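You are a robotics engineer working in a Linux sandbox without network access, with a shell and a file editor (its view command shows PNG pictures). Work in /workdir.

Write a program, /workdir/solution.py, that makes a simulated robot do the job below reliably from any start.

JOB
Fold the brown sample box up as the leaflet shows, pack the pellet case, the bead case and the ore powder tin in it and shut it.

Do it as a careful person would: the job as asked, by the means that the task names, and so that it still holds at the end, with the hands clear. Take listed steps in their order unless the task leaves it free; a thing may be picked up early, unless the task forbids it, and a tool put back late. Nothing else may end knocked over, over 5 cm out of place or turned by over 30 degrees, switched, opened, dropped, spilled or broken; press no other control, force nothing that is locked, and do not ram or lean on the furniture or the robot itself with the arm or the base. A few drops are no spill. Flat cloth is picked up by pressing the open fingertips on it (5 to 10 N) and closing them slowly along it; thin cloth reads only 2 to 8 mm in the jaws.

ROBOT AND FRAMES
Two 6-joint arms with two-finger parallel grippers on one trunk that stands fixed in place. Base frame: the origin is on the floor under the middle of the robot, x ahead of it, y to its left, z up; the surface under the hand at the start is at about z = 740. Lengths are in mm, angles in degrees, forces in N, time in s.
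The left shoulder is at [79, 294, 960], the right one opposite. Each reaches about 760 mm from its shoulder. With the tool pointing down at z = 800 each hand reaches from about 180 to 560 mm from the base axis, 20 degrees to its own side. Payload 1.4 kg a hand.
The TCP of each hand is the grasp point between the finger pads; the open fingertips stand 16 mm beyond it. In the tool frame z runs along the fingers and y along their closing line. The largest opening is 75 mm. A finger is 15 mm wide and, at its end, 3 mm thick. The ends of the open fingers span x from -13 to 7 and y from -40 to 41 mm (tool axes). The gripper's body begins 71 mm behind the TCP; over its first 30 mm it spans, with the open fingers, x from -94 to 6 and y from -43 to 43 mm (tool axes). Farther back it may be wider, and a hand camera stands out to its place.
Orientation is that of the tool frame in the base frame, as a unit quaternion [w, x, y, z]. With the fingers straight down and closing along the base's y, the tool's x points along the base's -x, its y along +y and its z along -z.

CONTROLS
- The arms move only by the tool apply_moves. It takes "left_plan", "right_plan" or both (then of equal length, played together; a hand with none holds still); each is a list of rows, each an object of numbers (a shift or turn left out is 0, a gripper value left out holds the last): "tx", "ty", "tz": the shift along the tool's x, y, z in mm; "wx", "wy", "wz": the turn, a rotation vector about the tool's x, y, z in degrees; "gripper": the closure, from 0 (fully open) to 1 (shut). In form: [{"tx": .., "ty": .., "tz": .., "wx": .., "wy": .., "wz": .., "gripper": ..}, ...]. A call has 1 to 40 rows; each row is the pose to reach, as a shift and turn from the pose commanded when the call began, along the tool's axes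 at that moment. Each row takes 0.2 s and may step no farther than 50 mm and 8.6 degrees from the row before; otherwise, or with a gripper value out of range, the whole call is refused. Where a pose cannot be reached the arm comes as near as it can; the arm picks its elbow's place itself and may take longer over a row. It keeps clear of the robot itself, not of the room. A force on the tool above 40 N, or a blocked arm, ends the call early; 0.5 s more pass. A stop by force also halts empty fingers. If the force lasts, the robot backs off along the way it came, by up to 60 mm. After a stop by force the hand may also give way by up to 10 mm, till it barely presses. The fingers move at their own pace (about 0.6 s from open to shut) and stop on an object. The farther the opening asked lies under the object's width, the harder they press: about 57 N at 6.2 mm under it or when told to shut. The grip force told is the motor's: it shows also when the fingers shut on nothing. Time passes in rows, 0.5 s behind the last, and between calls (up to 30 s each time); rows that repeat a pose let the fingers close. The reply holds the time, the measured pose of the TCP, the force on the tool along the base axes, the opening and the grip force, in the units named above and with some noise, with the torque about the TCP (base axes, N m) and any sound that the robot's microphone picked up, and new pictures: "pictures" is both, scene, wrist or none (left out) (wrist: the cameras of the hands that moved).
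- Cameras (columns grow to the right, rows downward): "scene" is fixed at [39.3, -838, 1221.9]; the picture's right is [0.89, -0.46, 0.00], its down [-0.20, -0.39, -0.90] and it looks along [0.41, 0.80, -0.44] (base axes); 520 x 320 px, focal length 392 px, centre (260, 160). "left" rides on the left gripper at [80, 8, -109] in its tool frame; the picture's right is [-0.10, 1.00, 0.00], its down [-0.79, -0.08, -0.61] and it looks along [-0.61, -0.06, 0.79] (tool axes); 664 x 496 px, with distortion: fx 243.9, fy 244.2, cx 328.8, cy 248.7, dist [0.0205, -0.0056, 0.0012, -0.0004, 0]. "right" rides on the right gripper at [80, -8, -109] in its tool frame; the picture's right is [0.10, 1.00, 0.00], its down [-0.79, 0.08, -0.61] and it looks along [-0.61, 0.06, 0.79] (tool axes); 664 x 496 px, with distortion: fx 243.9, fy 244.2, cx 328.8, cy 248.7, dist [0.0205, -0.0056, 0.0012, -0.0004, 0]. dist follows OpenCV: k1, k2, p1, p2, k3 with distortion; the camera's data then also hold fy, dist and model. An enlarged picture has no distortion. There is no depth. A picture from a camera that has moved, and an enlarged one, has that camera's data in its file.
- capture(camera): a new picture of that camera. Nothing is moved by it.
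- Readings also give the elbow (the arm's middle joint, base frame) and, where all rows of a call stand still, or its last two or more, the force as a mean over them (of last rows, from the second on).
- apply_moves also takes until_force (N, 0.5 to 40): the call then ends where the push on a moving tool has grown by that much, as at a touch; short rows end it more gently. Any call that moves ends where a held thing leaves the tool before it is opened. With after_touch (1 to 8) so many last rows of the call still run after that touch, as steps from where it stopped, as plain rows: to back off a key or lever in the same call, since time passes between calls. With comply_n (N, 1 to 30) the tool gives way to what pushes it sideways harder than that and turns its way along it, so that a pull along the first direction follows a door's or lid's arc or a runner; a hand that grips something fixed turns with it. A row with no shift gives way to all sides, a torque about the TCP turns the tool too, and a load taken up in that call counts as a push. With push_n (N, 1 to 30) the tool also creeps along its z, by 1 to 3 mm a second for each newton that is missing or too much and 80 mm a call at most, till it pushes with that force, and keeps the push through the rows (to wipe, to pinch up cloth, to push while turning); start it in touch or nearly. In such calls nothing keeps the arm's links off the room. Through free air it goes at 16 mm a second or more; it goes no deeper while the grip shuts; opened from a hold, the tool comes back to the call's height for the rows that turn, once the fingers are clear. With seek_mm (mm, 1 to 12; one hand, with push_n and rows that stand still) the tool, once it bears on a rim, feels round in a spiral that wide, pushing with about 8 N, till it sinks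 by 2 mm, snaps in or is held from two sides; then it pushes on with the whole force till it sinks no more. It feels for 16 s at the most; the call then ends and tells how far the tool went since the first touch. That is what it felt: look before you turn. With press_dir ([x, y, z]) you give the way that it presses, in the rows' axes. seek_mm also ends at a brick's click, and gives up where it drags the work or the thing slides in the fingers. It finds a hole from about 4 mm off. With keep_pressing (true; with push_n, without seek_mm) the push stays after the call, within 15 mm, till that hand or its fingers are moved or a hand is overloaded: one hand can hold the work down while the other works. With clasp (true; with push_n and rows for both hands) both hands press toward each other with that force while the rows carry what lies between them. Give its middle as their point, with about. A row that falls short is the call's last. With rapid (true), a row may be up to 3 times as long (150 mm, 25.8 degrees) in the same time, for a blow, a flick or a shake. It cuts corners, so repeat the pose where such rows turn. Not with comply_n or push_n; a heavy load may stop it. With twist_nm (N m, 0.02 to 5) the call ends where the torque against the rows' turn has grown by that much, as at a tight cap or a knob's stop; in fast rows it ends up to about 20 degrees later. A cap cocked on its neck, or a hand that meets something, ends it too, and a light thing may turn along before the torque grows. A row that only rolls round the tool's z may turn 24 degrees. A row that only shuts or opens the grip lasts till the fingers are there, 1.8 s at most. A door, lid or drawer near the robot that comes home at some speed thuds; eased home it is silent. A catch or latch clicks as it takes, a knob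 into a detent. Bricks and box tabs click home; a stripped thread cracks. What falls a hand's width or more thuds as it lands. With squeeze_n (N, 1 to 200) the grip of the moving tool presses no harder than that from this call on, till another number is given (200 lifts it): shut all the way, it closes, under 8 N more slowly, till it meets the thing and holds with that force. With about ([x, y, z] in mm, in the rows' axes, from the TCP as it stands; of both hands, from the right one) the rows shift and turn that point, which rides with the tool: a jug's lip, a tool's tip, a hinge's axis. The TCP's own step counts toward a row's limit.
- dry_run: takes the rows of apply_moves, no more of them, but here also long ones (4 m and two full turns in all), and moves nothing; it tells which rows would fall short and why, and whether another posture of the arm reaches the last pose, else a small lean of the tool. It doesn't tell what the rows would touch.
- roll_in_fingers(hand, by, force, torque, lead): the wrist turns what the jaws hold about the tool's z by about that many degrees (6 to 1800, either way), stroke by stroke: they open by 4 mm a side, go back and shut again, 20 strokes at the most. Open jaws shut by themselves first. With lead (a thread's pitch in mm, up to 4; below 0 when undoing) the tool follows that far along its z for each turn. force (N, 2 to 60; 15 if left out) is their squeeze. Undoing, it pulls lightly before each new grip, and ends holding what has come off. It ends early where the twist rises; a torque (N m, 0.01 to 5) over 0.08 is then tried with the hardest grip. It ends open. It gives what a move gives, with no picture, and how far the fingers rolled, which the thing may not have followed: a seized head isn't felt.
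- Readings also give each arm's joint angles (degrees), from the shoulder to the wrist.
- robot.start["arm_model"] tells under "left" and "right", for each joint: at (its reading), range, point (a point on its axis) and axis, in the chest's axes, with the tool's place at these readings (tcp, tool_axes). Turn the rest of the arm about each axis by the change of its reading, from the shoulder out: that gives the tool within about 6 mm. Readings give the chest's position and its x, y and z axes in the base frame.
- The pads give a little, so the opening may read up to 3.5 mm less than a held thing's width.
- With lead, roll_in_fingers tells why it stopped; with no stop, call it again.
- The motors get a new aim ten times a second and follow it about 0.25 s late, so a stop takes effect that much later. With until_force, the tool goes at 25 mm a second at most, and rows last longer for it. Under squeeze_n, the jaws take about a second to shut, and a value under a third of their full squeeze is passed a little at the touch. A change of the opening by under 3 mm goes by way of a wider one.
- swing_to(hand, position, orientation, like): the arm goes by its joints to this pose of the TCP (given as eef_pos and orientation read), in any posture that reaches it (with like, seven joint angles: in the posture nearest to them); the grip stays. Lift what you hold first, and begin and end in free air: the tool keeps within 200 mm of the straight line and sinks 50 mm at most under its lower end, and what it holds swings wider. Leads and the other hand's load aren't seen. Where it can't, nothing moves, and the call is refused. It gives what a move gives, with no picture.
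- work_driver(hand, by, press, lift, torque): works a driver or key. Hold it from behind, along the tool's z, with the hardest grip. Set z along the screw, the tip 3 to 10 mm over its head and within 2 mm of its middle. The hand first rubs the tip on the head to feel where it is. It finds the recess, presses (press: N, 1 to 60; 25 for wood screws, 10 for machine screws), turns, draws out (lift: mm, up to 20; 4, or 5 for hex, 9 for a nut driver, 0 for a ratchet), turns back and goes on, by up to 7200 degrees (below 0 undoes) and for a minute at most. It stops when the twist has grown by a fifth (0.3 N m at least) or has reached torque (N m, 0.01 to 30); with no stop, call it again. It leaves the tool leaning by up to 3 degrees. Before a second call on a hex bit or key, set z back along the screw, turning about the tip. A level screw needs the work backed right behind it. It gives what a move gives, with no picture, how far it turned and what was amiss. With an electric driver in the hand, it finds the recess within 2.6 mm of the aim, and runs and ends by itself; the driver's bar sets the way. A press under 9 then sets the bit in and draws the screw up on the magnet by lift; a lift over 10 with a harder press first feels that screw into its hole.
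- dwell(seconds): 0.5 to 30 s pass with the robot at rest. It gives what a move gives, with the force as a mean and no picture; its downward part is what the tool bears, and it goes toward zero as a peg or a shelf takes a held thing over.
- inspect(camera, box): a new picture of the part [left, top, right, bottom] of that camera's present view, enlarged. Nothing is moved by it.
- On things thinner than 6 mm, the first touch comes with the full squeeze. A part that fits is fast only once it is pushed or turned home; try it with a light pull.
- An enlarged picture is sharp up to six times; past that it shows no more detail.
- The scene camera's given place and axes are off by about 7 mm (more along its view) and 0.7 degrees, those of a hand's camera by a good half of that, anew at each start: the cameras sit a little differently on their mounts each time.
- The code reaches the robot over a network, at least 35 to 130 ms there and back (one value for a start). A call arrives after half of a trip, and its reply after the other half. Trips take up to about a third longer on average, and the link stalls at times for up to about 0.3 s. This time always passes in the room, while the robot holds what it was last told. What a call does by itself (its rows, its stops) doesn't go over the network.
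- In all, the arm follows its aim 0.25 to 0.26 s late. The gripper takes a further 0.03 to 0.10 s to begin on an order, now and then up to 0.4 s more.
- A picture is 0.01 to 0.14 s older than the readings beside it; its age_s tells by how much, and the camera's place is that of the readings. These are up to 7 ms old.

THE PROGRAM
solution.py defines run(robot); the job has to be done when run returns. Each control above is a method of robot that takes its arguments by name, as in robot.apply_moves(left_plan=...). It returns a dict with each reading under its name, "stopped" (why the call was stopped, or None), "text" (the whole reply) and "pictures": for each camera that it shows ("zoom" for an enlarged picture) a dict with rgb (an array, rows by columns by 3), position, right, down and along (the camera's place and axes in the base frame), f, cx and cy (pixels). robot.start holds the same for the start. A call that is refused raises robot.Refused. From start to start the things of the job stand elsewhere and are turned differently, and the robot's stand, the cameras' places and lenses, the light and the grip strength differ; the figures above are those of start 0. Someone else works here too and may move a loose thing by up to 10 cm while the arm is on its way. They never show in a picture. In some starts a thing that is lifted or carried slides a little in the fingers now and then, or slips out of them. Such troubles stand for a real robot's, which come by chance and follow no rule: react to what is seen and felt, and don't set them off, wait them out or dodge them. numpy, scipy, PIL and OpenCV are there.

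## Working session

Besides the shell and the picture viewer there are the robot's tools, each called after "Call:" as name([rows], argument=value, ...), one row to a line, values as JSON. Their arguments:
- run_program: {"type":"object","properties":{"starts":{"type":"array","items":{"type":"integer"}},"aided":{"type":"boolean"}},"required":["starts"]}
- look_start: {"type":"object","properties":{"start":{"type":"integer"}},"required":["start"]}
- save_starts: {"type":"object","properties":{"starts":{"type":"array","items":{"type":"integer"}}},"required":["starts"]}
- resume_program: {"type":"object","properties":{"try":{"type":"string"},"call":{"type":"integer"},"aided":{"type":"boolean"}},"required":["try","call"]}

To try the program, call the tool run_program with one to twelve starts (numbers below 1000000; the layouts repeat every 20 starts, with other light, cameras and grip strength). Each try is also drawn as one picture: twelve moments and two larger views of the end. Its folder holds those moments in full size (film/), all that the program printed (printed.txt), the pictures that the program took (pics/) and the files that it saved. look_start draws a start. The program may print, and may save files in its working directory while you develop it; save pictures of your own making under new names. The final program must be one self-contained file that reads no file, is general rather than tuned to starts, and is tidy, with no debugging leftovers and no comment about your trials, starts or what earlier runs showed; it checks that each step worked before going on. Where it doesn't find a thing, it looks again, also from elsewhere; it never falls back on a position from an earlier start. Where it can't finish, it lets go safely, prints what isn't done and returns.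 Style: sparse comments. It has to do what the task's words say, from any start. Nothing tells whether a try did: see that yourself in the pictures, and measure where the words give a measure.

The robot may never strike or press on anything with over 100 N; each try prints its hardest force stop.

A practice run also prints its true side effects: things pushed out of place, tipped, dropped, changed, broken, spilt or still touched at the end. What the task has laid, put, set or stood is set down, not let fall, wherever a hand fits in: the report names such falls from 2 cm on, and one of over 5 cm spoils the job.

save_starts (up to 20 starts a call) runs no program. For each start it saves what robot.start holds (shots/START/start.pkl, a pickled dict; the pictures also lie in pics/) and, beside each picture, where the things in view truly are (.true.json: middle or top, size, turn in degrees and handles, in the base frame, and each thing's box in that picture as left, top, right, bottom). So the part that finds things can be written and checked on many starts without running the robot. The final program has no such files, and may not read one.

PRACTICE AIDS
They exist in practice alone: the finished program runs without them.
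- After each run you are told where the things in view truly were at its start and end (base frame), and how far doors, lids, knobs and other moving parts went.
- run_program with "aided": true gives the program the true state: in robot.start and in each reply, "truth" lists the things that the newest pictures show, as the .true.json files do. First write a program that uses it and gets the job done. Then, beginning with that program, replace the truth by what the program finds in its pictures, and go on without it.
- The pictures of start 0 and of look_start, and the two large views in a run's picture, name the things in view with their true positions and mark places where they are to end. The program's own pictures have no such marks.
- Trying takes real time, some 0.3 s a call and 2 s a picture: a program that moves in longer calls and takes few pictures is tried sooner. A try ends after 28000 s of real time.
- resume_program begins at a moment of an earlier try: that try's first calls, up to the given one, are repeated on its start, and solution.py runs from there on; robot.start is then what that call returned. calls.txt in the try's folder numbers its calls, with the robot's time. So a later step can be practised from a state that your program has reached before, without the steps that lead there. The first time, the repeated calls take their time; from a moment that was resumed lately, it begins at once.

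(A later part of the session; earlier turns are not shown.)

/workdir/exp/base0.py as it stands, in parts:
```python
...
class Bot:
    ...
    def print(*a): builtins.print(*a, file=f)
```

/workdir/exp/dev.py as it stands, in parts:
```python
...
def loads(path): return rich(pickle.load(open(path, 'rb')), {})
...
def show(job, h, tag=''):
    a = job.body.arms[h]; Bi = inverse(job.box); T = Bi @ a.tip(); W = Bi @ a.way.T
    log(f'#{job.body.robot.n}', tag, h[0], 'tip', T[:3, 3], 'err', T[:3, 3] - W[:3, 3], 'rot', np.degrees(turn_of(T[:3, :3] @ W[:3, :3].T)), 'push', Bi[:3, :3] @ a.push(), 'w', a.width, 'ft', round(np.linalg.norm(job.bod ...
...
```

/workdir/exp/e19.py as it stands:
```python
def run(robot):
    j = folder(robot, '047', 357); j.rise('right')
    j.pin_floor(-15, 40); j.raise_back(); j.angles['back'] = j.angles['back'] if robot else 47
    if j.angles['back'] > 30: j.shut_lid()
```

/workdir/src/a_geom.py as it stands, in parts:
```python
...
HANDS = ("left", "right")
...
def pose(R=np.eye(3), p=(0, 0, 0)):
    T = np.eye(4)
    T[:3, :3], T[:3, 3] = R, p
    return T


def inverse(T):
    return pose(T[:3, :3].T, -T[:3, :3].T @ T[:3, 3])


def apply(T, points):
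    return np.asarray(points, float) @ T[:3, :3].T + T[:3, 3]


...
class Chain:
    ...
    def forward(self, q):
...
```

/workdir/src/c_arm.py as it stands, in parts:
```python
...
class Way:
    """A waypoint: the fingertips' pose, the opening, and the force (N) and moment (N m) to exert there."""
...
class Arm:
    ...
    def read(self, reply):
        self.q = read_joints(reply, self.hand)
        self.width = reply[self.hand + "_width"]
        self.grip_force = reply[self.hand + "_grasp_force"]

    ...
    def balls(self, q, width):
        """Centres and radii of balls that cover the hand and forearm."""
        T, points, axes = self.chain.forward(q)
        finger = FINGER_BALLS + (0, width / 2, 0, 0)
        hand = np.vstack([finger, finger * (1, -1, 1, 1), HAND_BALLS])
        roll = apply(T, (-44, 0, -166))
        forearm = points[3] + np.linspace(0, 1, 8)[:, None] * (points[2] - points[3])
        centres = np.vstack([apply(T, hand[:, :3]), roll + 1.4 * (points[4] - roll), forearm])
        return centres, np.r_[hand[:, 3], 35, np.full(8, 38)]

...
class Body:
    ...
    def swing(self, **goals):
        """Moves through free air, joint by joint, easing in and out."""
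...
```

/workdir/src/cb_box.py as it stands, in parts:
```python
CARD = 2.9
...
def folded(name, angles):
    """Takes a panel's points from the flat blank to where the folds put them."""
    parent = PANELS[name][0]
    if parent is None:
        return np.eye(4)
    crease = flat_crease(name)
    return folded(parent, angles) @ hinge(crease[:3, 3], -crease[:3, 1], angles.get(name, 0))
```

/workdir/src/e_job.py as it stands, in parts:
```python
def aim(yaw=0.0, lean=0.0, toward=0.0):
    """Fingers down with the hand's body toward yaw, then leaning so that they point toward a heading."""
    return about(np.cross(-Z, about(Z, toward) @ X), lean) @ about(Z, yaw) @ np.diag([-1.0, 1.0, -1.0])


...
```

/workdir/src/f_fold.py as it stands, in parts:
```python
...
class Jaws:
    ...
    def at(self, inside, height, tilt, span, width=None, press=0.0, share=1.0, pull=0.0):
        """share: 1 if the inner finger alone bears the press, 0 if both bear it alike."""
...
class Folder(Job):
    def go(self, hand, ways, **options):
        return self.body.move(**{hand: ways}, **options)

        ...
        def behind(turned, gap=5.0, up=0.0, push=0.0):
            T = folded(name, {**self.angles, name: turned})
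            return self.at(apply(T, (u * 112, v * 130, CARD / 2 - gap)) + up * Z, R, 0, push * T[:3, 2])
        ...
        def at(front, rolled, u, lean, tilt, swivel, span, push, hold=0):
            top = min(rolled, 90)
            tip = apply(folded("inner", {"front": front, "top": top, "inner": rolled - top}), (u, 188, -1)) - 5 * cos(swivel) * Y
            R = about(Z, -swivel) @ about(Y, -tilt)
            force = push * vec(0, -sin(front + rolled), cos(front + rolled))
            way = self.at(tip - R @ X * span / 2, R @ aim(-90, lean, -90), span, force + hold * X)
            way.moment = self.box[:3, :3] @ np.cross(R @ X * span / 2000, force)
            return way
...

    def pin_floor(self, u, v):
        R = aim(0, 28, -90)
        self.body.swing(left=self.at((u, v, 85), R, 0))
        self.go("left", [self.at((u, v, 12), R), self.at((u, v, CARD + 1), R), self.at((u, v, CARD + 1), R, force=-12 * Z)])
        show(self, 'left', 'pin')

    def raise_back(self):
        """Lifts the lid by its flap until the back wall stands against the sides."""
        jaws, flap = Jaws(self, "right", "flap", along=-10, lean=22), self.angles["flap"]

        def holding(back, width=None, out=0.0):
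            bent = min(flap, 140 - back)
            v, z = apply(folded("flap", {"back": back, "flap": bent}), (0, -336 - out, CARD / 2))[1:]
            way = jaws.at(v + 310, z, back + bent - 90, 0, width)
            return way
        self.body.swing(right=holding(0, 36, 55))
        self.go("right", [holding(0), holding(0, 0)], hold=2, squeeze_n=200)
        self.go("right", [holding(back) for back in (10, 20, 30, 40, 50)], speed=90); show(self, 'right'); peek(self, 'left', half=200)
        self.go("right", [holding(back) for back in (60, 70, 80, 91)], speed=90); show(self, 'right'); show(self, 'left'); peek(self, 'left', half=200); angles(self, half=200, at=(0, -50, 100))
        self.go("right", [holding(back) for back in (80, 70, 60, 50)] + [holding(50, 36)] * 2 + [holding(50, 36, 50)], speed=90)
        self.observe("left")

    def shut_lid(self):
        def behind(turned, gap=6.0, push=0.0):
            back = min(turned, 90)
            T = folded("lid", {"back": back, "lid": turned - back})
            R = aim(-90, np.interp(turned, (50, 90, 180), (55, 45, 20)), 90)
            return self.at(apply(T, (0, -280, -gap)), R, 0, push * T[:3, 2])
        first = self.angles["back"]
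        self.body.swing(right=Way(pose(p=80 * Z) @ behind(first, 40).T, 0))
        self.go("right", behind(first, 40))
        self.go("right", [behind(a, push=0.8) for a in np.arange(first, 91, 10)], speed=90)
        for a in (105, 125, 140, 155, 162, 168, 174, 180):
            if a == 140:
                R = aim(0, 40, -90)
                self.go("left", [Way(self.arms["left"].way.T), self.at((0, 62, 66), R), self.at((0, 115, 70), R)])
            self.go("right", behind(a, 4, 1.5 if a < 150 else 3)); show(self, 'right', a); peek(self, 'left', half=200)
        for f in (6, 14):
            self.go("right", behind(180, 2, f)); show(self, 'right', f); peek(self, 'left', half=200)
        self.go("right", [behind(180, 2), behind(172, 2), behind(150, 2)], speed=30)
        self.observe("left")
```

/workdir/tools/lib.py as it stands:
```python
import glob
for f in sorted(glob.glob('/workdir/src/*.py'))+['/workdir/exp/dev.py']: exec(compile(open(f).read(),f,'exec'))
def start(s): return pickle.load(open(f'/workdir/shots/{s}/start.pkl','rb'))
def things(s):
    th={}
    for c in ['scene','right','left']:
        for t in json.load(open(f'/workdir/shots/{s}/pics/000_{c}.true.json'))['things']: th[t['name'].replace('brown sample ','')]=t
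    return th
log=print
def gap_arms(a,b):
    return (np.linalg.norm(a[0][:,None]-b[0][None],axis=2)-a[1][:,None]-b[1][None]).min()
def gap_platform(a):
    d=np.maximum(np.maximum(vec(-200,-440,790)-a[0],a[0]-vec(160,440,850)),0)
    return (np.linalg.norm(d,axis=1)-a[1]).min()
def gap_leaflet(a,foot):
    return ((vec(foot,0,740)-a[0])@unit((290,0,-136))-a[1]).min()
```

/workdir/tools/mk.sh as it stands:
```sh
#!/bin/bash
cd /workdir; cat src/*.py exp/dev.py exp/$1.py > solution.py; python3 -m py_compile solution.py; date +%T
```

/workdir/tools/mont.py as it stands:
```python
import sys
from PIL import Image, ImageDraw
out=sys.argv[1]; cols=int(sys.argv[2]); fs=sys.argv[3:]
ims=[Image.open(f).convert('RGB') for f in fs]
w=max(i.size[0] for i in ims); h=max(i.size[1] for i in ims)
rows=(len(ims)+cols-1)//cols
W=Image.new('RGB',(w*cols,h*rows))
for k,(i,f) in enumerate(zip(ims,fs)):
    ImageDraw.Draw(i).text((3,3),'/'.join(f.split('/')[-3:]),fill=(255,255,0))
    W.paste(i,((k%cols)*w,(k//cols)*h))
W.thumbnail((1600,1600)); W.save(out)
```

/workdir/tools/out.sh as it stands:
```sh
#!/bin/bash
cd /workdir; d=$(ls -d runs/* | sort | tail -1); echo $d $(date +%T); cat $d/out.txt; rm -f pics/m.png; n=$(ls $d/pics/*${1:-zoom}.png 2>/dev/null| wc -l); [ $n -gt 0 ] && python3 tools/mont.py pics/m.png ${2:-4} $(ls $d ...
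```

Call:
resume_program(try="047_start0", call=357, aided=true)

```text
start 0: the program ran to its end; ended at 692 s after 12 calls; force stops 0; side effects: sample box is still touched; sample box roll is still touched; sample box inner is still touched; picture: runs/048_start0/film.png
truly, at the start (base frame, mm): brown sample box middle [387.0, -86.0, 741.0], turned -175.0 degrees; pellet case middle [370.0, 231.0, 749.0], turned 29.0 degrees; brown sample box inside top [387.0, -88.0, 743.0], turned -175.0 degrees; bead case middle [542.0, 243.0, 749.0], turned -145.0 degrees; ore powder tin middle [607.0, 152.0, 749.0], turned -128.0 degrees; brown sample box inner wall middle [371.0, 88.0, 741.0], turned to -0.0 degrees (shut 90.0, open 0.0); brown sample box right side middle [277.0, -96.0, 741.0], turned to -0.0 degrees (shut 90.0, open 0.0); brown sample box right front ear middle [266.0, 18.0, 741.0], turned to -0.0 degrees (shut 90.0, open 0.0); brown sample box wall top middle [374.0, 59.0, 741.0], turned to -0.0 degrees (shut 90.0, open 0.0); brown sample box front wall middle [376.0, 29.0, 741.0], turned to -0.0 degrees (shut 90.0, open 0.0); brown sample box right back ear middle [288.0, -211.0, 741.0], turned to 0.0 degrees (shut 90.0, open 0.0); brown sample box left front ear middle [486.0, 39.0, 741.0], turned to -0.0 degrees (shut 90.0, open 0.0); brown sample box back wall middle [398.0, -201.0, 741.0], turned to -0.0 degrees (shut 90.0, open 0.0); brown sample box left side middle [497.0, -76.0, 741.0], turned to -0.0 degrees (shut 90.0, open 0.0); brown sample box right lid wing middle [308.0, -324.0, 741.0], turned to 0.0 degrees (shut 90.0, open 0.0); brown sample box left back ear middle [508.0, -190.0, 741.0], turned to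 0.0 degrees (shut 90.0, open 0.0)
truly, at the end (base frame, mm): brown sample box middle [393.0, -84.0, 741.0], turned -177.0 degrees; pellet case middle [370.0, 231.0, 749.0], turned 29.0 degrees; brown sample box inside top [393.0, -86.0, 743.0], turned -177.0 degrees; ore powder tin middle [607.0, 152.0, 749.0], turned -128.0 degrees; brown sample box inner wall middle [389.0, -2.0, 769.0], turned to 94.3 degrees (shut 90.0, open 0.0); brown sample box front wall middle [389.0, 5.0, 768.0], turned to 89.5 degrees (shut 90.0, open 0.0); brown sample box right front ear middle [334.0, -1.0, 769.0], turned to 89.6 degrees (shut 90.0, open 0.0); brown sample box wall top middle [389.0, 2.0, 795.0], turned to 84.9 degrees (shut 90.0, open 0.0); brown sample box right side middle [308.0, -88.0, 768.0], turned to 88.9 degrees (shut 90.0, open 0.0); brown sample box left side middle [477.0, -80.0, 768.0], turned to 90.3 degrees (shut 90.0, open 0.0); brown sample box right back ear middle [341.0, -173.0, 769.0], turned to 88.4 degrees (shut 90.0, open 0.0); brown sample box left back ear middle [451.0, -168.0, 768.0], turned to 88.3 degrees (shut 90.0, open 0.0); brown sample box back wall middle [398.0, -198.0, 751.0], turned to 21.9 degrees (shut 90.0, open 0.0); brown sample box lid flap middle [406.0, -374.0, 842.0], turned to 84.7 degrees (shut 90.0, open 0.0); brown sample box right lid wing middle [321.0, -301.0, 811.0], turned to 85.3 degrees (shut 90.0, open 0.0); brown sample box lid middle [402.0, -301.0, 791.0], turned to -1.4 degrees (shut 90.0, open 0.0)
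truly, parts that move: brown sample box inner wall turns from 90 (shut) to 0 (open) degrees: -0 at the start, -0 to 99 on the way, 94.3 at the end; brown sample box right side turns from 90 (shut) to 0 (open) degrees: -0 at the start, -0 to 88.9 on the way, 88.9 at the end; brown sample box right front ear turns from 90 (shut) to 0 (open) degrees: -0 at the start, -0 to 89.6 on the way, 89.6 at the end; brown sample box wall top turns from 90 (shut) to 0 (open) degrees: -0 at the start, -0 to 84.9 on the way, 84.9 at the end; brown sample box front wall turns from 90 (shut) to 0 (open) degrees: -0 at the start, -0 to 89.5 on the way, 89.5 at the end; brown sample box right back ear turns from 90 (shut) to 0 (open) degrees: 0 at the start, 0 to 88.9 on the way, 88.4 at the end; brown sample box left front ear turns from 90 (shut) to 0 (open) degrees: -0 at the start, -0 to -0 on the way, -0 at the end; brown sample box back wall turns from 90 (shut) to 0 (open) degrees: -0 at the start, -0.5 to 80.2 on the way, 21.9 at the end
```

```bash
cd /workdir && tools/out.sh zoom 5 25 | sed 's/Rs=.*iw=[0-9.]*//'
```

```text
runs/048_start0 03:39:09
#360 pin l tip [-12.4  32.7  12.9] err [ 2.6 -7.3  9. ] rot [-1.5 -0.8 -0.3] push [  0.   -0.7 -13.9] w 0.0 ft 17
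#363  r tip [ -11.4 -219.   183.6] err [-1.4 -7.4 -4. ] rot [-0.4  0.7 -0.6] push [-2.8  5.3  4.6] w 1.9 ft 4
   #364  t 685.0 box [393.0, -88.0, 746.0] -178.0 3  lid=14.1 Rw=85.3 Lw=91.5 flap=88.2
#365  r tip [ -8.  -73.7 235.3] err [ 2.  -8.1 -3.6] rot [ 2.  -0.8  2.5] push [-2.8  4.4  4.4] w 2.2 ft 4
#365  l tip [-12.5  34.6   5.8] err [ 2.5 -5.4  1.9] rot [-0.6 -0.8  0.1] push [ -0.2   0.2 -12. ] w 0.0 ft 14
   #366  t 688.0 box [395.0, -84.0, 743.0] -176.0 1  bw=80.2 lid=11 Rw=85.3 flap=46.6
   #367  t 688.0 box [395.0, -84.0, 743.0] -176.0 1  bw=80 lid=11 Rw=85 Lw=92 flap=47
   #369 OBS t 692.4 box [393.0, -84.0, 741.0] -177.0 0  bw=21.9 Rw=85.3 flap=84.7
```

```bash
cd /workdir && python3 - <<'E'
s=open('src/f_fold.py').read()
s=s.replace('''            bent = min(flap, 140 - back)
            v, z = apply(folded("flap", {"back": back, "flap": bent}), (0, -336 - out, CARD / 2))[1:]
            way = jaws.at(v + 310, z, back + bent - 90, 0, width)
''','''            bent = min(flap, 142 - back)
            v, z = apply(folded("flap", {"back": back * 0.87, "lid": back * 0.13, "flap": bent}), (0, -336 - out, CARD / 2))[1:]
            way = jaws.at(v + 310, z, back + bent - 90, 0, width, pull=-back / 100)
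''').replace("(60, 70, 80, 91)","(60, 70, 80, 91, 105)").replace("lean=22","lean=26").replace("for back in (80, 70, 60, 50)] + [holding(50, 36)] * 2 + [holding(50, 36, 50)]","for back in (90, 80, 70, 55)] + [holding(55, 50)] * 2 + [holding(50, 50, 50)]")
s=s.replace("aim(0, 28, -90)","aim(0, 22, -90)").replace("self.at((0, 62, 66), R), self.at((0, 115, 70), R)","self.at((0, 45, 68), R), self.at((0, 115, 72), R)")
open('src/f_fold.py','w').write(s)
E
sed -i 's/pin_floor(-15, 40)/pin_floor(-15, 22)/; s/> 30/> 22/' exp/e19.py
python3 tools/pre.py e19;  tools/mk.sh e19
```

```text
line [3, 222, 31] arms/platform/leaflet [  0.6  87.1 101.9]
line [3, 223, 31] arms/platform/leaflet [ 14.1  87.1 101.9]
checked; leads over limit: {(3, 222, 31): 6.5, (3, 223, 31): 4.8, (4, 234, 31): 6.8}
03:39:21
```

Call:
resume_program(try="047_start0", call=357, aided=true)

```text
start 0: the program crashed; ended at 689 s after 8 calls; force stops 0; side effects: sample box is still touched; sample box flap is still touched; picture: runs/049_start0/film.png
truly, at the start (base frame, mm): brown sample box middle [387.0, -86.0, 741.0], turned -175.0 degrees; pellet case middle [370.0, 231.0, 749.0], turned 29.0 degrees; brown sample box inside top [387.0, -88.0, 743.0], turned -175.0 degrees; bead case middle [542.0, 243.0, 749.0], turned -145.0 degrees; ore powder tin middle [607.0, 152.0, 749.0], turned -128.0 degrees; brown sample box inner wall middle [371.0, 88.0, 741.0], turned to -0.0 degrees (shut 90.0, open 0.0); brown sample box right side middle [277.0, -96.0, 741.0], turned to -0.0 degrees (shut 90.0, open 0.0); brown sample box right front ear middle [266.0, 18.0, 741.0], turned to -0.0 degrees (shut 90.0, open 0.0); brown sample box wall top middle [374.0, 59.0, 741.0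], turned to -0.0 degrees (shut 90.0, open 0.0); brown sample box front wall middle [376.0, 29.0, 741.0], turned to -0.0 degrees (shut 90.0, open 0.0); brown sample box right back ear middle [288.0, -211.0, 741.0], turned to 0.0 degrees (shut 90.0, open 0.0); brown sample box left front ear middle [486.0, 39.0, 741.0], turned to -0.0 degrees (shut 90.0, open 0.0); brown sample box back wall middle [398.0, -201.0, 741.0], turned to -0.0 degrees (shut 90.0, open 0.0); brown sample box left side middle [497.0, -76.0, 741.0], turned to -0.0 degrees (shut 90.0, open 0.0); brown sample box right lid wing middle [308.0, -324.0, 741.0], turned to 0.0 degrees (shut 90.0, open 0.0); brown sample box left back ear middle [508.0, -190.0, 741.0], turned to 0.0 degrees (shut 90.0, open 0.0)
truly, at the end (base frame, mm): brown sample box middle [394.0, -91.0, 742.0], turned -179.0 degrees; pellet case middle [370.0, 231.0, 749.0], turned 29.0 degrees; brown sample box inside top [394.0, -93.0, 743.0], turned -179.0 degrees; bead case middle [542.0, 243.0, 749.0], turned -145.0 degrees; ore powder tin middle [607.0, 152.0, 749.0], turned -128.0 degrees; brown sample box lid flap middle [396.0, -177.0, 977.0], turned to 49.7 degrees (shut 90.0, open 0.0); brown sample box inner wall middle [393.0, -9.0, 770.0], turned to 99.0 degrees (shut 90.0, open 0.0); brown sample box front wall middle [393.0, -2.0, 769.0], turned to 89.5 degrees (shut 90.0, open 0.0); brown sample box right front ear middle [337.0, -6.0, 769.0], turned to 89.6 degrees (shut 90.0, open 0.0); brown sample box wall top middle [393.0, -5.0, 796.0], turned to 80.1 degrees (shut 90.0, open 0.0); brown sample box right side middle [309.0, -93.0, 769.0], turned to 88.7 degrees (shut 90.0, open 0.0); brown sample box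 left side middle [478.0, -90.0, 768.0], turned to 90.3 degrees (shut 90.0, open 0.0); brown sample box lid middle [396.0, -192.0, 878.0], turned to 8.8 degrees (shut 90.0, open 0.0); brown sample box right back ear middle [340.0, -178.0, 769.0], turned to 88.8 degrees (shut 90.0, open 0.0); brown sample box right lid wing middle [315.0, -172.0, 883.0], turned to 85.3 degrees (shut 90.0, open 0.0); brown sample box back wall middle [395.0, -185.0, 768.0], turned to 79.8 degrees (shut 90.0, open 0.0)
truly, parts that move: brown sample box inner wall turns from 90 (shut) to 0 (open) degrees: -0 at the start, -0 to 99 on the way, 99 at the end; brown sample box right side turns from 90 (shut) to 0 (open) degrees: -0 at the start, -0 to 88.7 on the way, 88.7 at the end; brown sample box right front ear turns from 90 (shut) to 0 (open) degrees: -0 at the start, -0 to 89.6 on the way, 89.6 at the end; brown sample box wall top turns from 90 (shut) to 0 (open) degrees: -0 at the start, -0 to 80.1 on the way, 80.1 at the end; brown sample box front wall turns from 90 (shut) to 0 (open) degrees: -0 at the start, -0 to 89.5 on the way, 89.5 at the end; brown sample box right back ear turns from 90 (shut) to 0 (open) degrees: 0 at the start, 0 to 88.8 on the way, 88.8 at the end; brown sample box left front ear turns from 90 (shut) to 0 (open) degrees: -0 at the start, -0 to -0 on the way, -0 at the end; brown sample box back wall turns from 90 (shut) to 0 (open) degrees: -0 at the start, -0.1 to 79.8 on the way, 79.8 at the end
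Traceback (most recent call last):
  File "solution.py", line 972, in run
    j.pin_floor(-15, 22); j.raise_back(); j.angles['back'] = j.angles['back'] if robot else 47
                          ~~~~~~~~~~~~^^
  File "solution.py", line 846, in raise_back
    self.go("right", [holding(back) for back in (60, 70, 80, 91, 105)], speed=90); show(self, 'right'); show(self, 'left'); peek(self, 'left', half=200); angles(self, half=200, at=(0, -50, 100))
    ~~~~~~~^^^^^^^^^^^^^^^^^^^^^^^^^^^^^^^^^^^^^^^^^^^^^^^^^^^^^^^^^^^^^^^^^^^^^^
  File "solution.py", line 655, in go
    return self.body.move(**{hand: ways}, **options)
           ~~~~~~~~~~~~~~^^^^^^^^^^^^^^^^^^^^^^^^^^^
  File "solution.py", line 353, in move
    return self.play({hand: some[1:] + some[-1:] * hold for hand, some in rows.items()}, **options)
           ~~~~~~~~~^^^^^^^^^^^^^^^^^^^^^^^^^^^^^^^^^^^^^^^^^^^^^^^^^^^^^^^^^^^^^^^^^^^^^^^^^^^^^^^
  File "solution.py", line 328, in play
    raise Stopped("an arm was held up")
<run_path>.Stopped: an arm was held up
```

```bash
cd /workdir && tools/out.sh zoom 5 25 | sed 's/Rs=.*iw=[0-9.]*//'
```

```text
runs/049_start0 03:41:27
#360 pin l tip [-14.7  21.6   4.5] err [ 0.3 -0.4  0.6] rot [-0.2 -0.3 -0.4] push [ -0.4  -0.9 -13.6] w 0.2 ft 15
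#363  r tip [ -12.7 -221.9  176.5] err [-2.7 -6.  -7. ] rot [ 0.5  0.9 -0.6] push [-3.5  6.   5.8] w 2.2 ft 5
   #364  t 685.4 box [393.0, -92.0, 741.0] -179.0 0  lid=13.6 Rw=85.3 Lw=91.5 flap=86.9
   #365 >>  ['right hand out of reach, approached as far as the arm can: row 13 (row 13: the arm would meet the other arm; short by 9.0 mm and 1.0 degrees)', 'the right forearm leant on something, up to 13 N']
```

```bash
cd /workdir && sed -i 's/(60, 70, 80, 91, 105)/(60, 70, 80, 94)/; s/for back in (90, 80, 70, 55)/for back in (80, 70, 55)/' src/f_fold.py; sed -i 's/else 47/else 22/; s/> 22/> 17/' exp/e19.py; sed -i 's/np.interp(turned, (50, 90, 180), (55, 45, 20))/np.interp(turned, (20, 40, 90, 180), (55, 58, 45, 20))/; s/(0, -280, -gap)/(0, np.interp(turned, (20, 60, 180), (-298, -285, -280)), -gap)/' src/f_fold.py
python3 - <<'E'
s=open('/workdir/src/f_fold.py').read()
s=s.replace('''        self.body.swing(right=Way(pose(p=80 * Z) @ behind(first, 40).T, 0))
        self.go("right", behind(first, 40))
''','''        start = pose(p=-45 * self.box[:3, 1]) @ behind(first, 25).T
        self.body.swing(right=Way(pose(p=100 * Z) @ start, 0))
        self.go("right", [Way(start), behind(first, 25)])
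''')
open('/workdir/src/f_fold.py','w').write(s)
E
python3 tools/pre.py e19
```

```text
Traceback (most recent call last):
  File "/workdir/tools/pre.py", line 47, in <module>
    run(None); print('checked; leads over limit:',worst)
    ~~~^^^^^^
  File "e19", line 4, in run
    exec(compile(open(f'/workdir/exp/{sys.argv[1]}.py').read(),sys.argv[1],'exec'))
                                  ^^^^^^^^^^^^
  File "/workdir/src/f_fold.py", line 234, in shut_lid
    self.body.swing(right=Way(pose(p=100 * Z) @ start, 0))
    ~~~~~~~~~~~~~~~^^^^^^^^^^^^^^^^^^^^^^^^^^^^^^^^^^^^^^^
  File "/workdir/src/c_arm.py", line 212, in swing
    raise OutOfReach(f"the {hand} hand cannot reach {way.T[:3, 3].round()} {q}")
OutOfReach: the right hand cannot reach [ 409. -431.  895.] [-41.5  51.1  70.4  86.9  51.3  42.8]
```

```bash
cd /workdir && sed -i 's/aim(-90, np.interp(turned, (20, 40, 90, 180), (55, 58, 45, 20)), 90)/aim(-115, np.interp(turned, (20, 40, 90, 180), (55, 60, 48, 20)), 65)/' src/f_fold.py; python3 tools/pre.py e19
```

```text
Traceback (most recent call last):
  File "/workdir/tools/pre.py", line 47, in <module>
    run(None); print('checked; leads over limit:',worst)
    ~~~^^^^^^
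  File "e19", line 4, in run
    exec(compile(open(f'/workdir/exp/{sys.argv[1]}.py').read(),sys.argv[1],'exec'))
                                  ^^^^^^^^^^^^
  File "/workdir/src/f_fold.py", line 241, in shut_lid
    self.go("right", behind(a, 4, 1.5 if a < 150 else 3)); show(self, 'right', a); peek(self, 'left', half=200)
    ~~~~~~~^^^^^^^^^^^^^^^^^^^^^^^^^^^^^^^^^^^^^^^^^^^^^^
  File "/workdir/src/f_fold.py", line 31, in go
    return self.body.move(**{hand: ways}, **options)
           ~~~~~~~~~~~~~~^^^^^^^^^^^^^^^^^^^^^^^^^^^
  File "/workdir/src/c_arm.py", line 201, in move
    raise OutOfReach(f"the {hand} hand cannot reach {way.T[:3, 3].round()} {q}")
OutOfReach: the right hand cannot reach [ 398. -117.  916.] [  8.    9.6 122.3  33.4  55.4 116.5]
```

```bash
cd /workdir && sed -i 's/aim(-115, np.interp(turned, (20, 40, 90, 180), (55, 60, 48, 20)), 65)/aim(-20, np.interp(turned, (20, 40, 90, 180), (62, 62, 50, 25)), 70)/' src/f_fold.py; python3 tools/pre.py e19 && tools/mk.sh e19
```

```text
checked; leads over limit: {(3, 222, 31): 1.7, (4, 235, 31): 6.3}
03:41:48
```

Call:
resume_program(try="047_start0", call=357, aided=true)

```text
start 0: the program ran to its end; ended at 729 s after 38 calls; force stops 0; side effects: none; picture: runs/050_start0/film.png
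truly, at the start (base frame, mm): brown sample box middle [387.0, -86.0, 741.0], turned -175.0 degrees; pellet case middle [370.0, 231.0, 749.0], turned 29.0 degrees; brown sample box inside top [387.0, -88.0, 743.0], turned -175.0 degrees; bead case middle [542.0, 243.0, 749.0], turned -145.0 degrees; ore powder tin middle [607.0, 152.0, 749.0], turned -128.0 degrees; brown sample box inner wall middle [371.0, 88.0, 741.0], turned to -0.0 degrees (shut 90.0, open 0.0); brown sample box right side middle [277.0, -96.0, 741.0], turned to -0.0 degrees (shut 90.0, open 0.0); brown sample box right front ear middle [266.0, 18.0, 741.0], turned to -0.0 degrees (shut 90.0, open 0.0); brown sample box wall top middle [374.0, 59.0, 741.0], turned to -0.0 degrees (shut 90.0, open 0.0); brown sample box front wall middle [376.0, 29.0, 741.0], turned to -0.0 degrees (shut 90.0, open 0.0); brown sample box right back ear middle [288.0, -211.0, 741.0], turned to 0.0 degrees (shut 90.0, open 0.0); brown sample box left front ear middle [486.0, 39.0, 741.0], turned to -0.0 degrees (shut 90.0, open 0.0); brown sample box back wall middle [398.0, -201.0, 741.0], turned to -0.0 degrees (shut 90.0, open 0.0); brown sample box left side middle [497.0, -76.0, 741.0], turned to -0.0 degrees (shut 90.0, open 0.0); brown sample box right lid wing middle [308.0, -324.0, 741.0], turned to 0.0 degrees (shut 90.0, open 0.0); brown sample box left back ear middle [508.0, -190.0, 741.0], turned to 0.0 degrees (shut 90.0, open 0.0)
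truly, at the end (base frame, mm): brown sample box middle [398.0, 225.0, 750.0], turned 177.0 degrees; brown sample box inside top [398.0, 223.0, 751.0], turned 177.0 degrees; bead case middle [542.0, 243.0, 749.0], turned -145.0 degrees; ore powder tin middle [607.0, 152.0, 749.0], turned -128.0 degrees; brown sample box lid middle [387.0, 18.0, 809.0], turned to 9.6 degrees (shut 90.0, open 0.0); brown sample box lid flap middle [383.0, -40.0, 874.0], turned to 89.4 degrees (shut 90.0, open 0.0); brown sample box left lid wing middle [466.0, 22.0, 828.0], turned to 91.4 degrees (shut 90.0, open 0.0); brown sample box right lid wing middle [306.0, 31.0, 828.0], turned to 85.2 degrees (shut 90.0, open 0.0); brown sample box back wall middle [392.0, 112.0, 752.0], turned to 29.0 degrees (shut 90.0, open 0.0); brown sample box left back ear middle [448.0, 133.0, 768.0], turned to 87.7 degrees (shut 90.0, open 0.0); brown sample box right back ear middle [338.0, 139.0, 769.0], turned to 87.7 degrees (shut 90.0, open 0.0); brown sample box left side middle [482.0, 218.0, 776.0], turned to 90.2 degrees (shut 90.0, open 0.0); brown sample box right side middle [314.0, 227.0, 776.0], turned to 88.7 degrees (shut 90.0, open 0.0); sample box leaflet middle [627.0, -130.0, 885.0], turned -90.0 degrees; brown sample box wall top middle [403.0, 306.0, 811.0], turned to 80.1 degrees (shut 90.0, open 0.0); brown sample box inner wall middle [403.0, 304.0, 785.0], turned to 99.0 degrees (shut 90.0, open 0.0)
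truly, parts that move: brown sample box inner wall turns from 90 (shut) to 0 (open) degrees: -0 at the start, -0 to 99 on the way, 99 at the end; brown sample box right side turns from 90 (shut) to 0 (open) degrees: -0 at the start, -0 to 88.7 on the way, 88.7 at the end; brown sample box right front ear turns from 90 (shut) to 0 (open) degrees: -0 at the start, -0 to 89.6 on the way, 89.6 at the end; brown sample box wall top turns from 90 (shut) to 0 (open) degrees: -0 at the start, -0 to 80.1 on the way, 80.1 at the end; brown sample box front wall turns from 90 (shut) to 0 (open) degrees: -0 at the start, -0 to 89.5 on the way, 89.5 at the end; brown sample box right back ear turns from 90 (shut) to 0 (open) degrees: 0 at the start, 0 to 88.8 on the way, 87.7 at the end; brown sample box left front ear turns from 90 (shut) to 0 (open) degrees: -0 at the start, -0 to -0 on the way, -0 at the end; brown sample box back wall turns from 90 (shut) to 0 (open) degrees: -0 at the start, -0.1 to 90.5 on the way, 29 at the end
```

```bash
cd /workdir && tools/out.sh zoom 4 25 | sed 's/Rs=.*iw=[0-9.]*//'
```

```text
runs/050_start0 03:45:14
#360 pin l tip [-14.7  21.6   4.5] err [ 0.3 -0.4  0.6] rot [-0.2 -0.3 -0.4] push [ -0.4  -0.9 -13.6] w 0.2 ft 15
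#363  r tip [ -13.2 -221.5  176.7] err [-3.2 -5.5 -6.7] rot [ 0.4  0.9 -0.8] push [-2.7  5.4  5.3] w 2.2 ft 3
   #364  t 685.6 box [393.0, -92.0, 741.0] -179.0 0  lid=13.8 Rw=85.3 Lw=91.5 flap=87
   #365 >>  ['the right forearm leant on something, up to 13 N']
#365  r tip [ -9.7 -85.9 234.3] err [  0.3 -21.1  -2.9] rot [ 3.2  1.6 -2.4] push [-4.  13.9 13.8] w 2.2 ft 14
#365  l tip [-14.8  21.4   4.8] err [ 0.2 -0.6  0.9] rot [-1.1  0.5 -0.2] push [ -0.6  -1.1 -15.5] w 0.0 ft 15
   #366  t 688.6 box [394.0, -91.0, 742.0] -179.0 0  bw=80.1 lid=8.8 Rw=85.3 flap=49.4
   #367  t 688.6 box [394.0, -91.0, 742.0] -179.0 0  bw=80 lid=9 Rw=85 flap=49
   #368 >>  ['the right forearm leant on something, up to 12 N']
   #369 OBS t 692.6 box [395.0, -92.0, 741.0] -178.0 0  bw=21.4 Rw=85.3 flap=84.4
#373 105 r tip [ -0.4 -58.7 188.6] err [-0.4 -0.4 -3.3] rot [1.2 0.1 0.1] push [-0.   3.  -3.3] w 0.0 ft 5
   #374  t 709.5 box [395.0, -92.0, 741.0] -178.0 0  bw=90.5 lid=13.5 Rw=85.3 Lw=91.5 flap=84.4
   #375 >>  ['the left forearm leant on something, up to 7 N']
#375 125 r tip [ -0.5 -23.9 175.3] err [ -0.5 -10.2   2.9] rot [ 1.   0.8 -0.8] push [  2.6   9.8 -10.5] w 0.0 ft 11
   #376  t 711.1 box [395.0, -92.0, 741.0] -178.0 0  bw=90.5 lid=28.6 Rw=85.3 Lw=91.5 flap=87
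   #377 >>  ['the left forearm leant on something, up to 6 N']
#378 140 r tip [ -1.9  13.6 143.7] err [-1.9 -0.1 -4.7] rot [0.8 0.9 0.1] push [ 0.5  2.  -3.7] w 0.0 ft 5
   #379  t 716.4 box [394.0, 74.0, 741.0] 179.0 0  bw=58.3 lid=13.6 Rw=85.2 Lw=91.5 flap=87.2
#380 155 r tip [ -3.6  32.6 111. ] err [-3.6 -1.2 -7.3] rot [0.3 1.3 0.1] push [ 0.5  2.1 -4.8] w 0.0 ft 5
   #381  t 717.9 box [396.0, 122.0, 741.0] 178.0 0  bw=50.6 lid=13.1 Rw=85.2 Lw=91.5 flap=87.2
#382 162 r tip [-5.1 37.1 94.8] err [-5.1 -3.2 -7.9] rot [0.1 1.6 0. ] push [ 0.6  2.2 -5.5] w 0.0 ft 3
   #383  t 718.9 box [396.0, 155.0, 741.0] 178.0 0  bw=43.8 lid=11.7 Rw=85.2 Lw=91.5 flap=87.3
#384 168 r tip [-4.1 40.5 80.4] err [-4.1 -3.9 -8.5] rot [-0.4  1.3 -0. ] push [ 0.4  1.7 -4.6] w 0.0 ft 3
   #385  t 720.0 box [397.0, 179.0, 741.0] 179.0 0  bw=38.3 lid=11.1 Rw=85.2 Lw=91.5 flap=87.5
#386 174 r tip [-3.2 38.9 65. ] err [-3.2 -8.  -9.7] rot [-1.   1.5 -0.3] push [ 0.4  2.6 -5.8] w 0.0 ft 4
   #387  t 721.0 box [397.0, 195.0, 741.0] 179.0 0 Rs=88.7 Ls=90.2 Rbe=87.8 Lbe=87.8 top=80.1 bw=31.7 lid=12.4 Rw=85.2 Lw=91.5 flap=94.7
#388 180 r tip [-3.4 38.  50.4] err [ -3.4 -10.   -9.9] rot [-1.1  1.3 -0.5] push [ 0.1  2.5 -6.2] w 0.0 ft 3
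   #389  t 722.1 box [396.0, 209.0, 742.0] 180.0 0 Rs=88.7 Ls=90.2 Rbe=87.7 Lbe=87.7 top=80.1 bw=28.3 lid=10.5 Rw=85.2 Lw=91.5 flap=97
#390 6 r tip [-8.4 33.6 38.8] err [ -8.4 -14.4 -19.5] rot [-3.2  2.2 -0.6] push [-0.2  1.5 -5.1] w 0.0 ft 3
   #391  t 723.0 box [396.0, 217.0, 742.0] 179.0 0  bw=26.3 lid=8 Rw=85.2 Lw=91.5 flap=95.5
#392 14 r tip [-26.7  15.7  11.8] err [-26.7 -32.3 -46.5] rot [-8.6  5.7 -0.6] push [-0.5  0.4 -4.6] w 0.0 ft 2
   #393  t 724.2 box [398.0, 223.0, 750.0] 176.0 5 Rs=88.7 Ls=90.2 Rbe=87.7 Lbe=87.7 top=80.1 bw=24.8 lid=7.2 Rw=85.2 Lw=91.5 flap=90.4
   #395 OBS t 728.5 box [398.0, 225.0, 750.0] 177.0 5 Rs=88.7 Ls=90.2 Rbe=87.7 Lbe=87.7 top=80.1 bw=29 lid=9.6 Rw=85.2 Lw=91.4 flap=89.4
```

View /workdir/runs/050_start0/film.png

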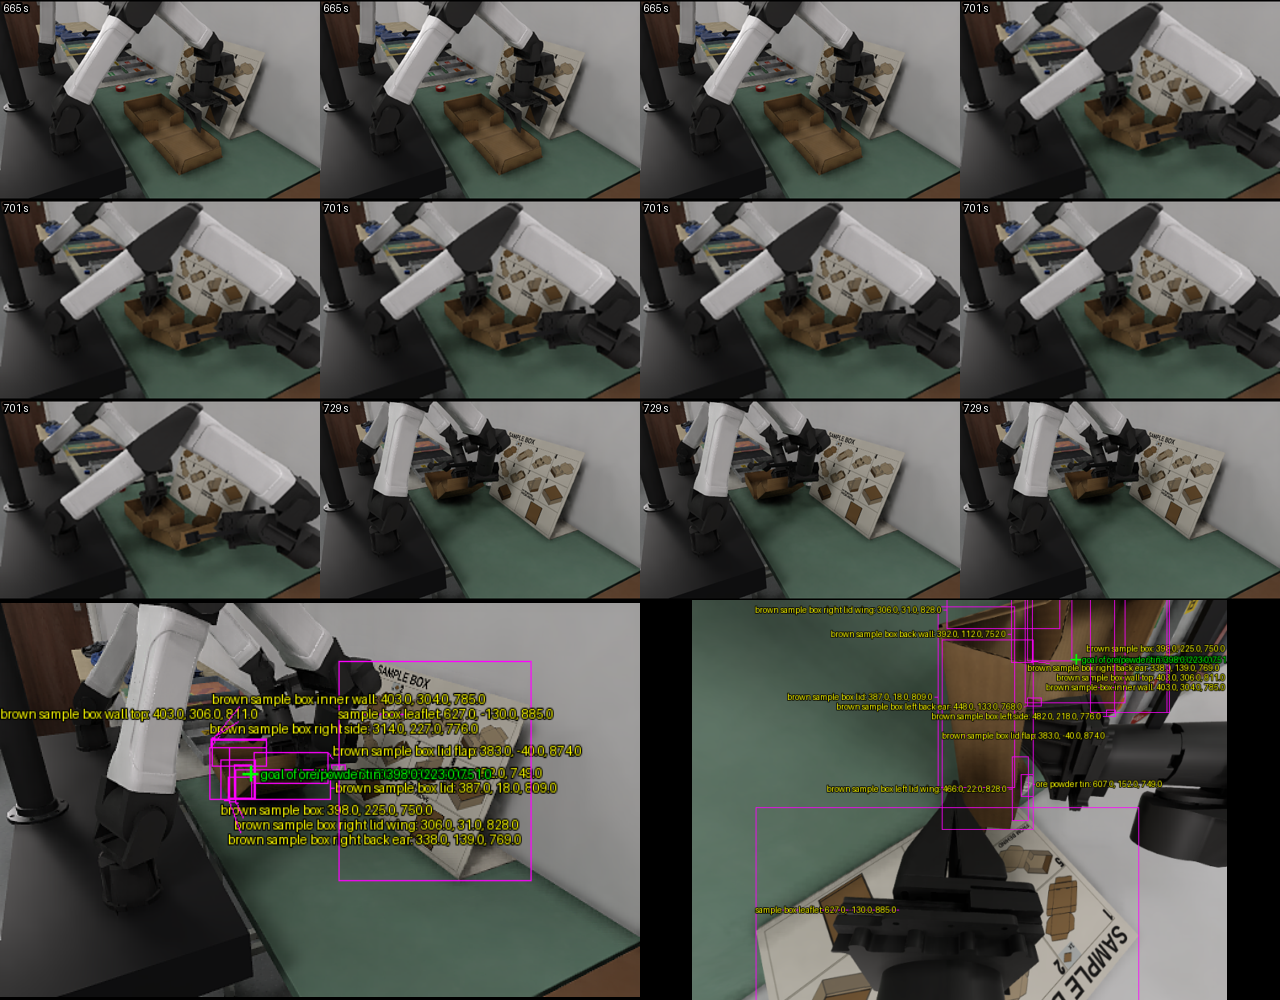

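```bash
cd /workdir
python3 - <<'E'
exec(open('/workdir/tools/lib.py').read())
for n in (366,376):
    j=loads(f'/workdir/runs/050_start0/state_{n}.pkl')
    a,b=[j.arms[h].balls(j.arms[h].q,0) for h in HANDS]
    d=np.linalg.norm(a[0][:,None]-b[0][None],axis=2)-a[1][:,None]-b[1][None]
    i,k=np.unravel_index(d.argmin(),d.shape); print(n,d.min(),i,k,len(a[1]),a[0][i],b[0][k], j.arms['left'].q, j.arms['right'].q)
    for h in HANDS: print(apply(inverse(j.box),j.arms[h].chain.forward(j.arms[h].q)[1][2:]))
E
ls runs/050_start0/pics; python3 tools/mont.py pics/m.png 2 $(ls runs/050_start0/pics/*zoom.png | sed -n '2,3p;5p')
```

```text
366 16.234272549866873 56 53 62 [ 360.3   47.  1019.2] [ 392.3   -2.9 1085.9] [40.1 55.3 78.8 32.  73.6 42. ] [ 41.8  31.2  76.1  85.6 142.9  34.6]
[[-147.5  246.7  370.2]
 [  14.   100.8  242.8]
 [  55.8   63.1  180.4]
 [  26.6   76.   138.1]]
[[-223.9  -93.7  445.7]
 [ -30.4   67.5  430.2]
 [ -13.5   81.6  349.3]
 [ -28.7   32.2  337.3]]
376 66.49885640616176 53 1 62 [465.1 -36.4 921.4] [ 400.3 -118.   913.7] [39.7 55.7 78.8 31.5 72.4 42.2] [  9.8  15.7 109.9  34.1  55.3  35.4]
[[-147.6  247.3  368.7]
 [  14.3  103.1  239.7]
 [  56.3   65.7  177.5]
 [  26.6   77.8  135.3]]
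[[-255.7 -181.5  474. ]
 [ -23.7 -149.8  380.2]
 [  38.4 -141.3  324.6]
 [   8.9 -124.9  283.6]]
416_right.json
416_right.png
423_zoom.json
423_zoom.png
425_zoom.json
425_zoom.png
426_zoom.json
426_zoom.png
428_left.json
428_left.png
434_zoom.json
434_zoom.png
436_zoom.json
436_zoom.png
439_zoom.json
439_zoom.png
441_zoom.json
441_zoom.png
443_zoom.json
443_zoom.png
445_zoom.json
445_zoom.png
447_zoom.json
447_zoom.png
449_zoom.json
449_zoom.png
451_zoom.json
451_zoom.png
453_zoom.json
453_zoom.png
455_left.json
455_left.png
```

View /workdir/pics/m.png

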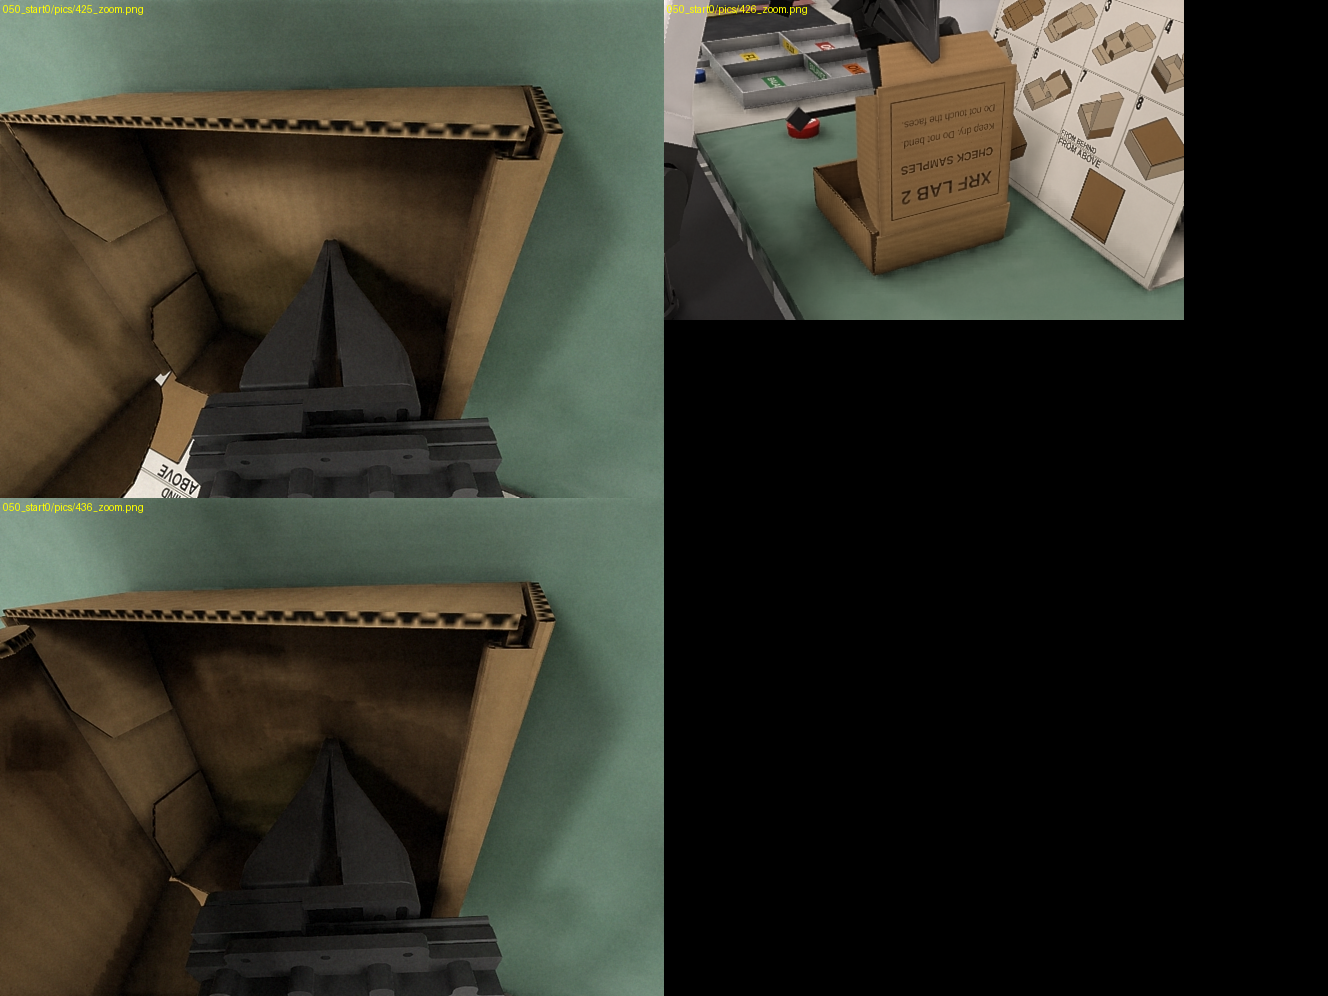

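```bash
cd /workdir && python3 - <<'E'
s=open('src/f_fold.py').read()
a=s.index("    def pin_floor("); b=s.index("    def raise_back(")
s=s[:a]+'''    def pin_rim(self):
        """The left fingers' edges press on the near side's rim, out of the lid's way."""
        R = aim(-62, 34, -62)
        self.body.swing(left=self.at((-76, 36, 95), R, 0))
        self.go("left", [self.at((-76, 36, 62), R), self.at((-76, 36, 54), R), self.at((-76, 36, 54), R, force=-10 * Z)], speed=40)
        show(self, 'left', 'pin')

'''+s[b:]
a=s.index("            if a == 140:"); b=s.index('            self.go("right", behind(a, 4, 1.5')
s=s[:a]+'''            if a == 155:
                T = self.arms["left"].way.T
                self.go("left", [Way(T), Way(pose(p=6 * Z) @ T), Way(pose(p=self.box[:3, :3] @ (-35, 60, 20)) @ T)])
'''+s[b:]
s=s.replace("(105, 125, 140, 155,","(105, 125, 138, 148, 155,").replace("(60, 70, 80, 94)","(60, 70, 80, 90, 102)").replace("(0, np.interp(turned, (20, 60","(-25, np.interp(turned, (20, 60")
open('src/f_fold.py','w').write(s)
s=open('src/c_arm.py').read()
s=s.replace("np.r_[hand[:, 3], 35, np.full(8, 38)]","np.r_[hand[:, 3], 42, np.full(8, 40)]")
open('src/c_arm.py','w').write(s)
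E
python3 tools/pre.py e19 && tools/mk.sh e19
```

```text
Traceback (most recent call last):
  File "/workdir/tools/pre.py", line 47, in <module>
    run(None); print('checked; leads over limit:',worst)
    ~~~^^^^^^
  File "e19", line 3, in run
    exec(open('/workdir/tools/lib.py').read())
        ^^^^^^^^^^^
AttributeError: 'Folder' object has no attribute 'pin_floor'
```

```bash
cd /workdir && sed -i 's/pin_floor(-15, 22)/pin_rim()/' exp/e19.py; python3 tools/pre.py e19 && tools/mk.sh e19
```

```text
line [3, 223, 31] arms/platform/leaflet [ 14.5  38.4 205.8]
line [4, 241, 31] arms/platform/leaflet [  1.7  36.3 173.3]
line [4, 242, 31] arms/platform/leaflet [  8.1  36.3 155.5]
line [4, 242, 31] arms/platform/leaflet [  4.5  36.3 149.6]
line [4, 242, 31] arms/platform/leaflet [  5.   36.3 143.7]
line [4, 245, 31] arms/platform/leaflet [  2.9  36.3 144. ]
checked; leads over limit: {(3, 223, 31): 5.3, (3, 224, 31): 3.1, (4, 236, 31): 6.1}
03:46:23
```

```bash
cd /workdir && sed -i 's/(-25, np.interp(turned, (20, 60/(np.interp(turned, (90, 140), (-25, 0)), np.interp(turned, (20, 60/; s/(62, 62, 50, 25))/(62, 62, 52, 42))/; s/(-35, 60, 20)/(-30, 85, 15)/; s/(60, 70, 80, 90, 102)/(60, 70, 80, 90, 99)/' src/f_fold.py; python3 tools/pre.py e19 && tools/mk.sh e19
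```

```text
line [4, 241, 31] arms/platform/leaflet [ 10.1  37.1 151.6]
checked; leads over limit: {(3, 223, 31): 4.0, (3, 224, 31): 1.6, (4, 236, 31): 6.1}
03:46:29
```

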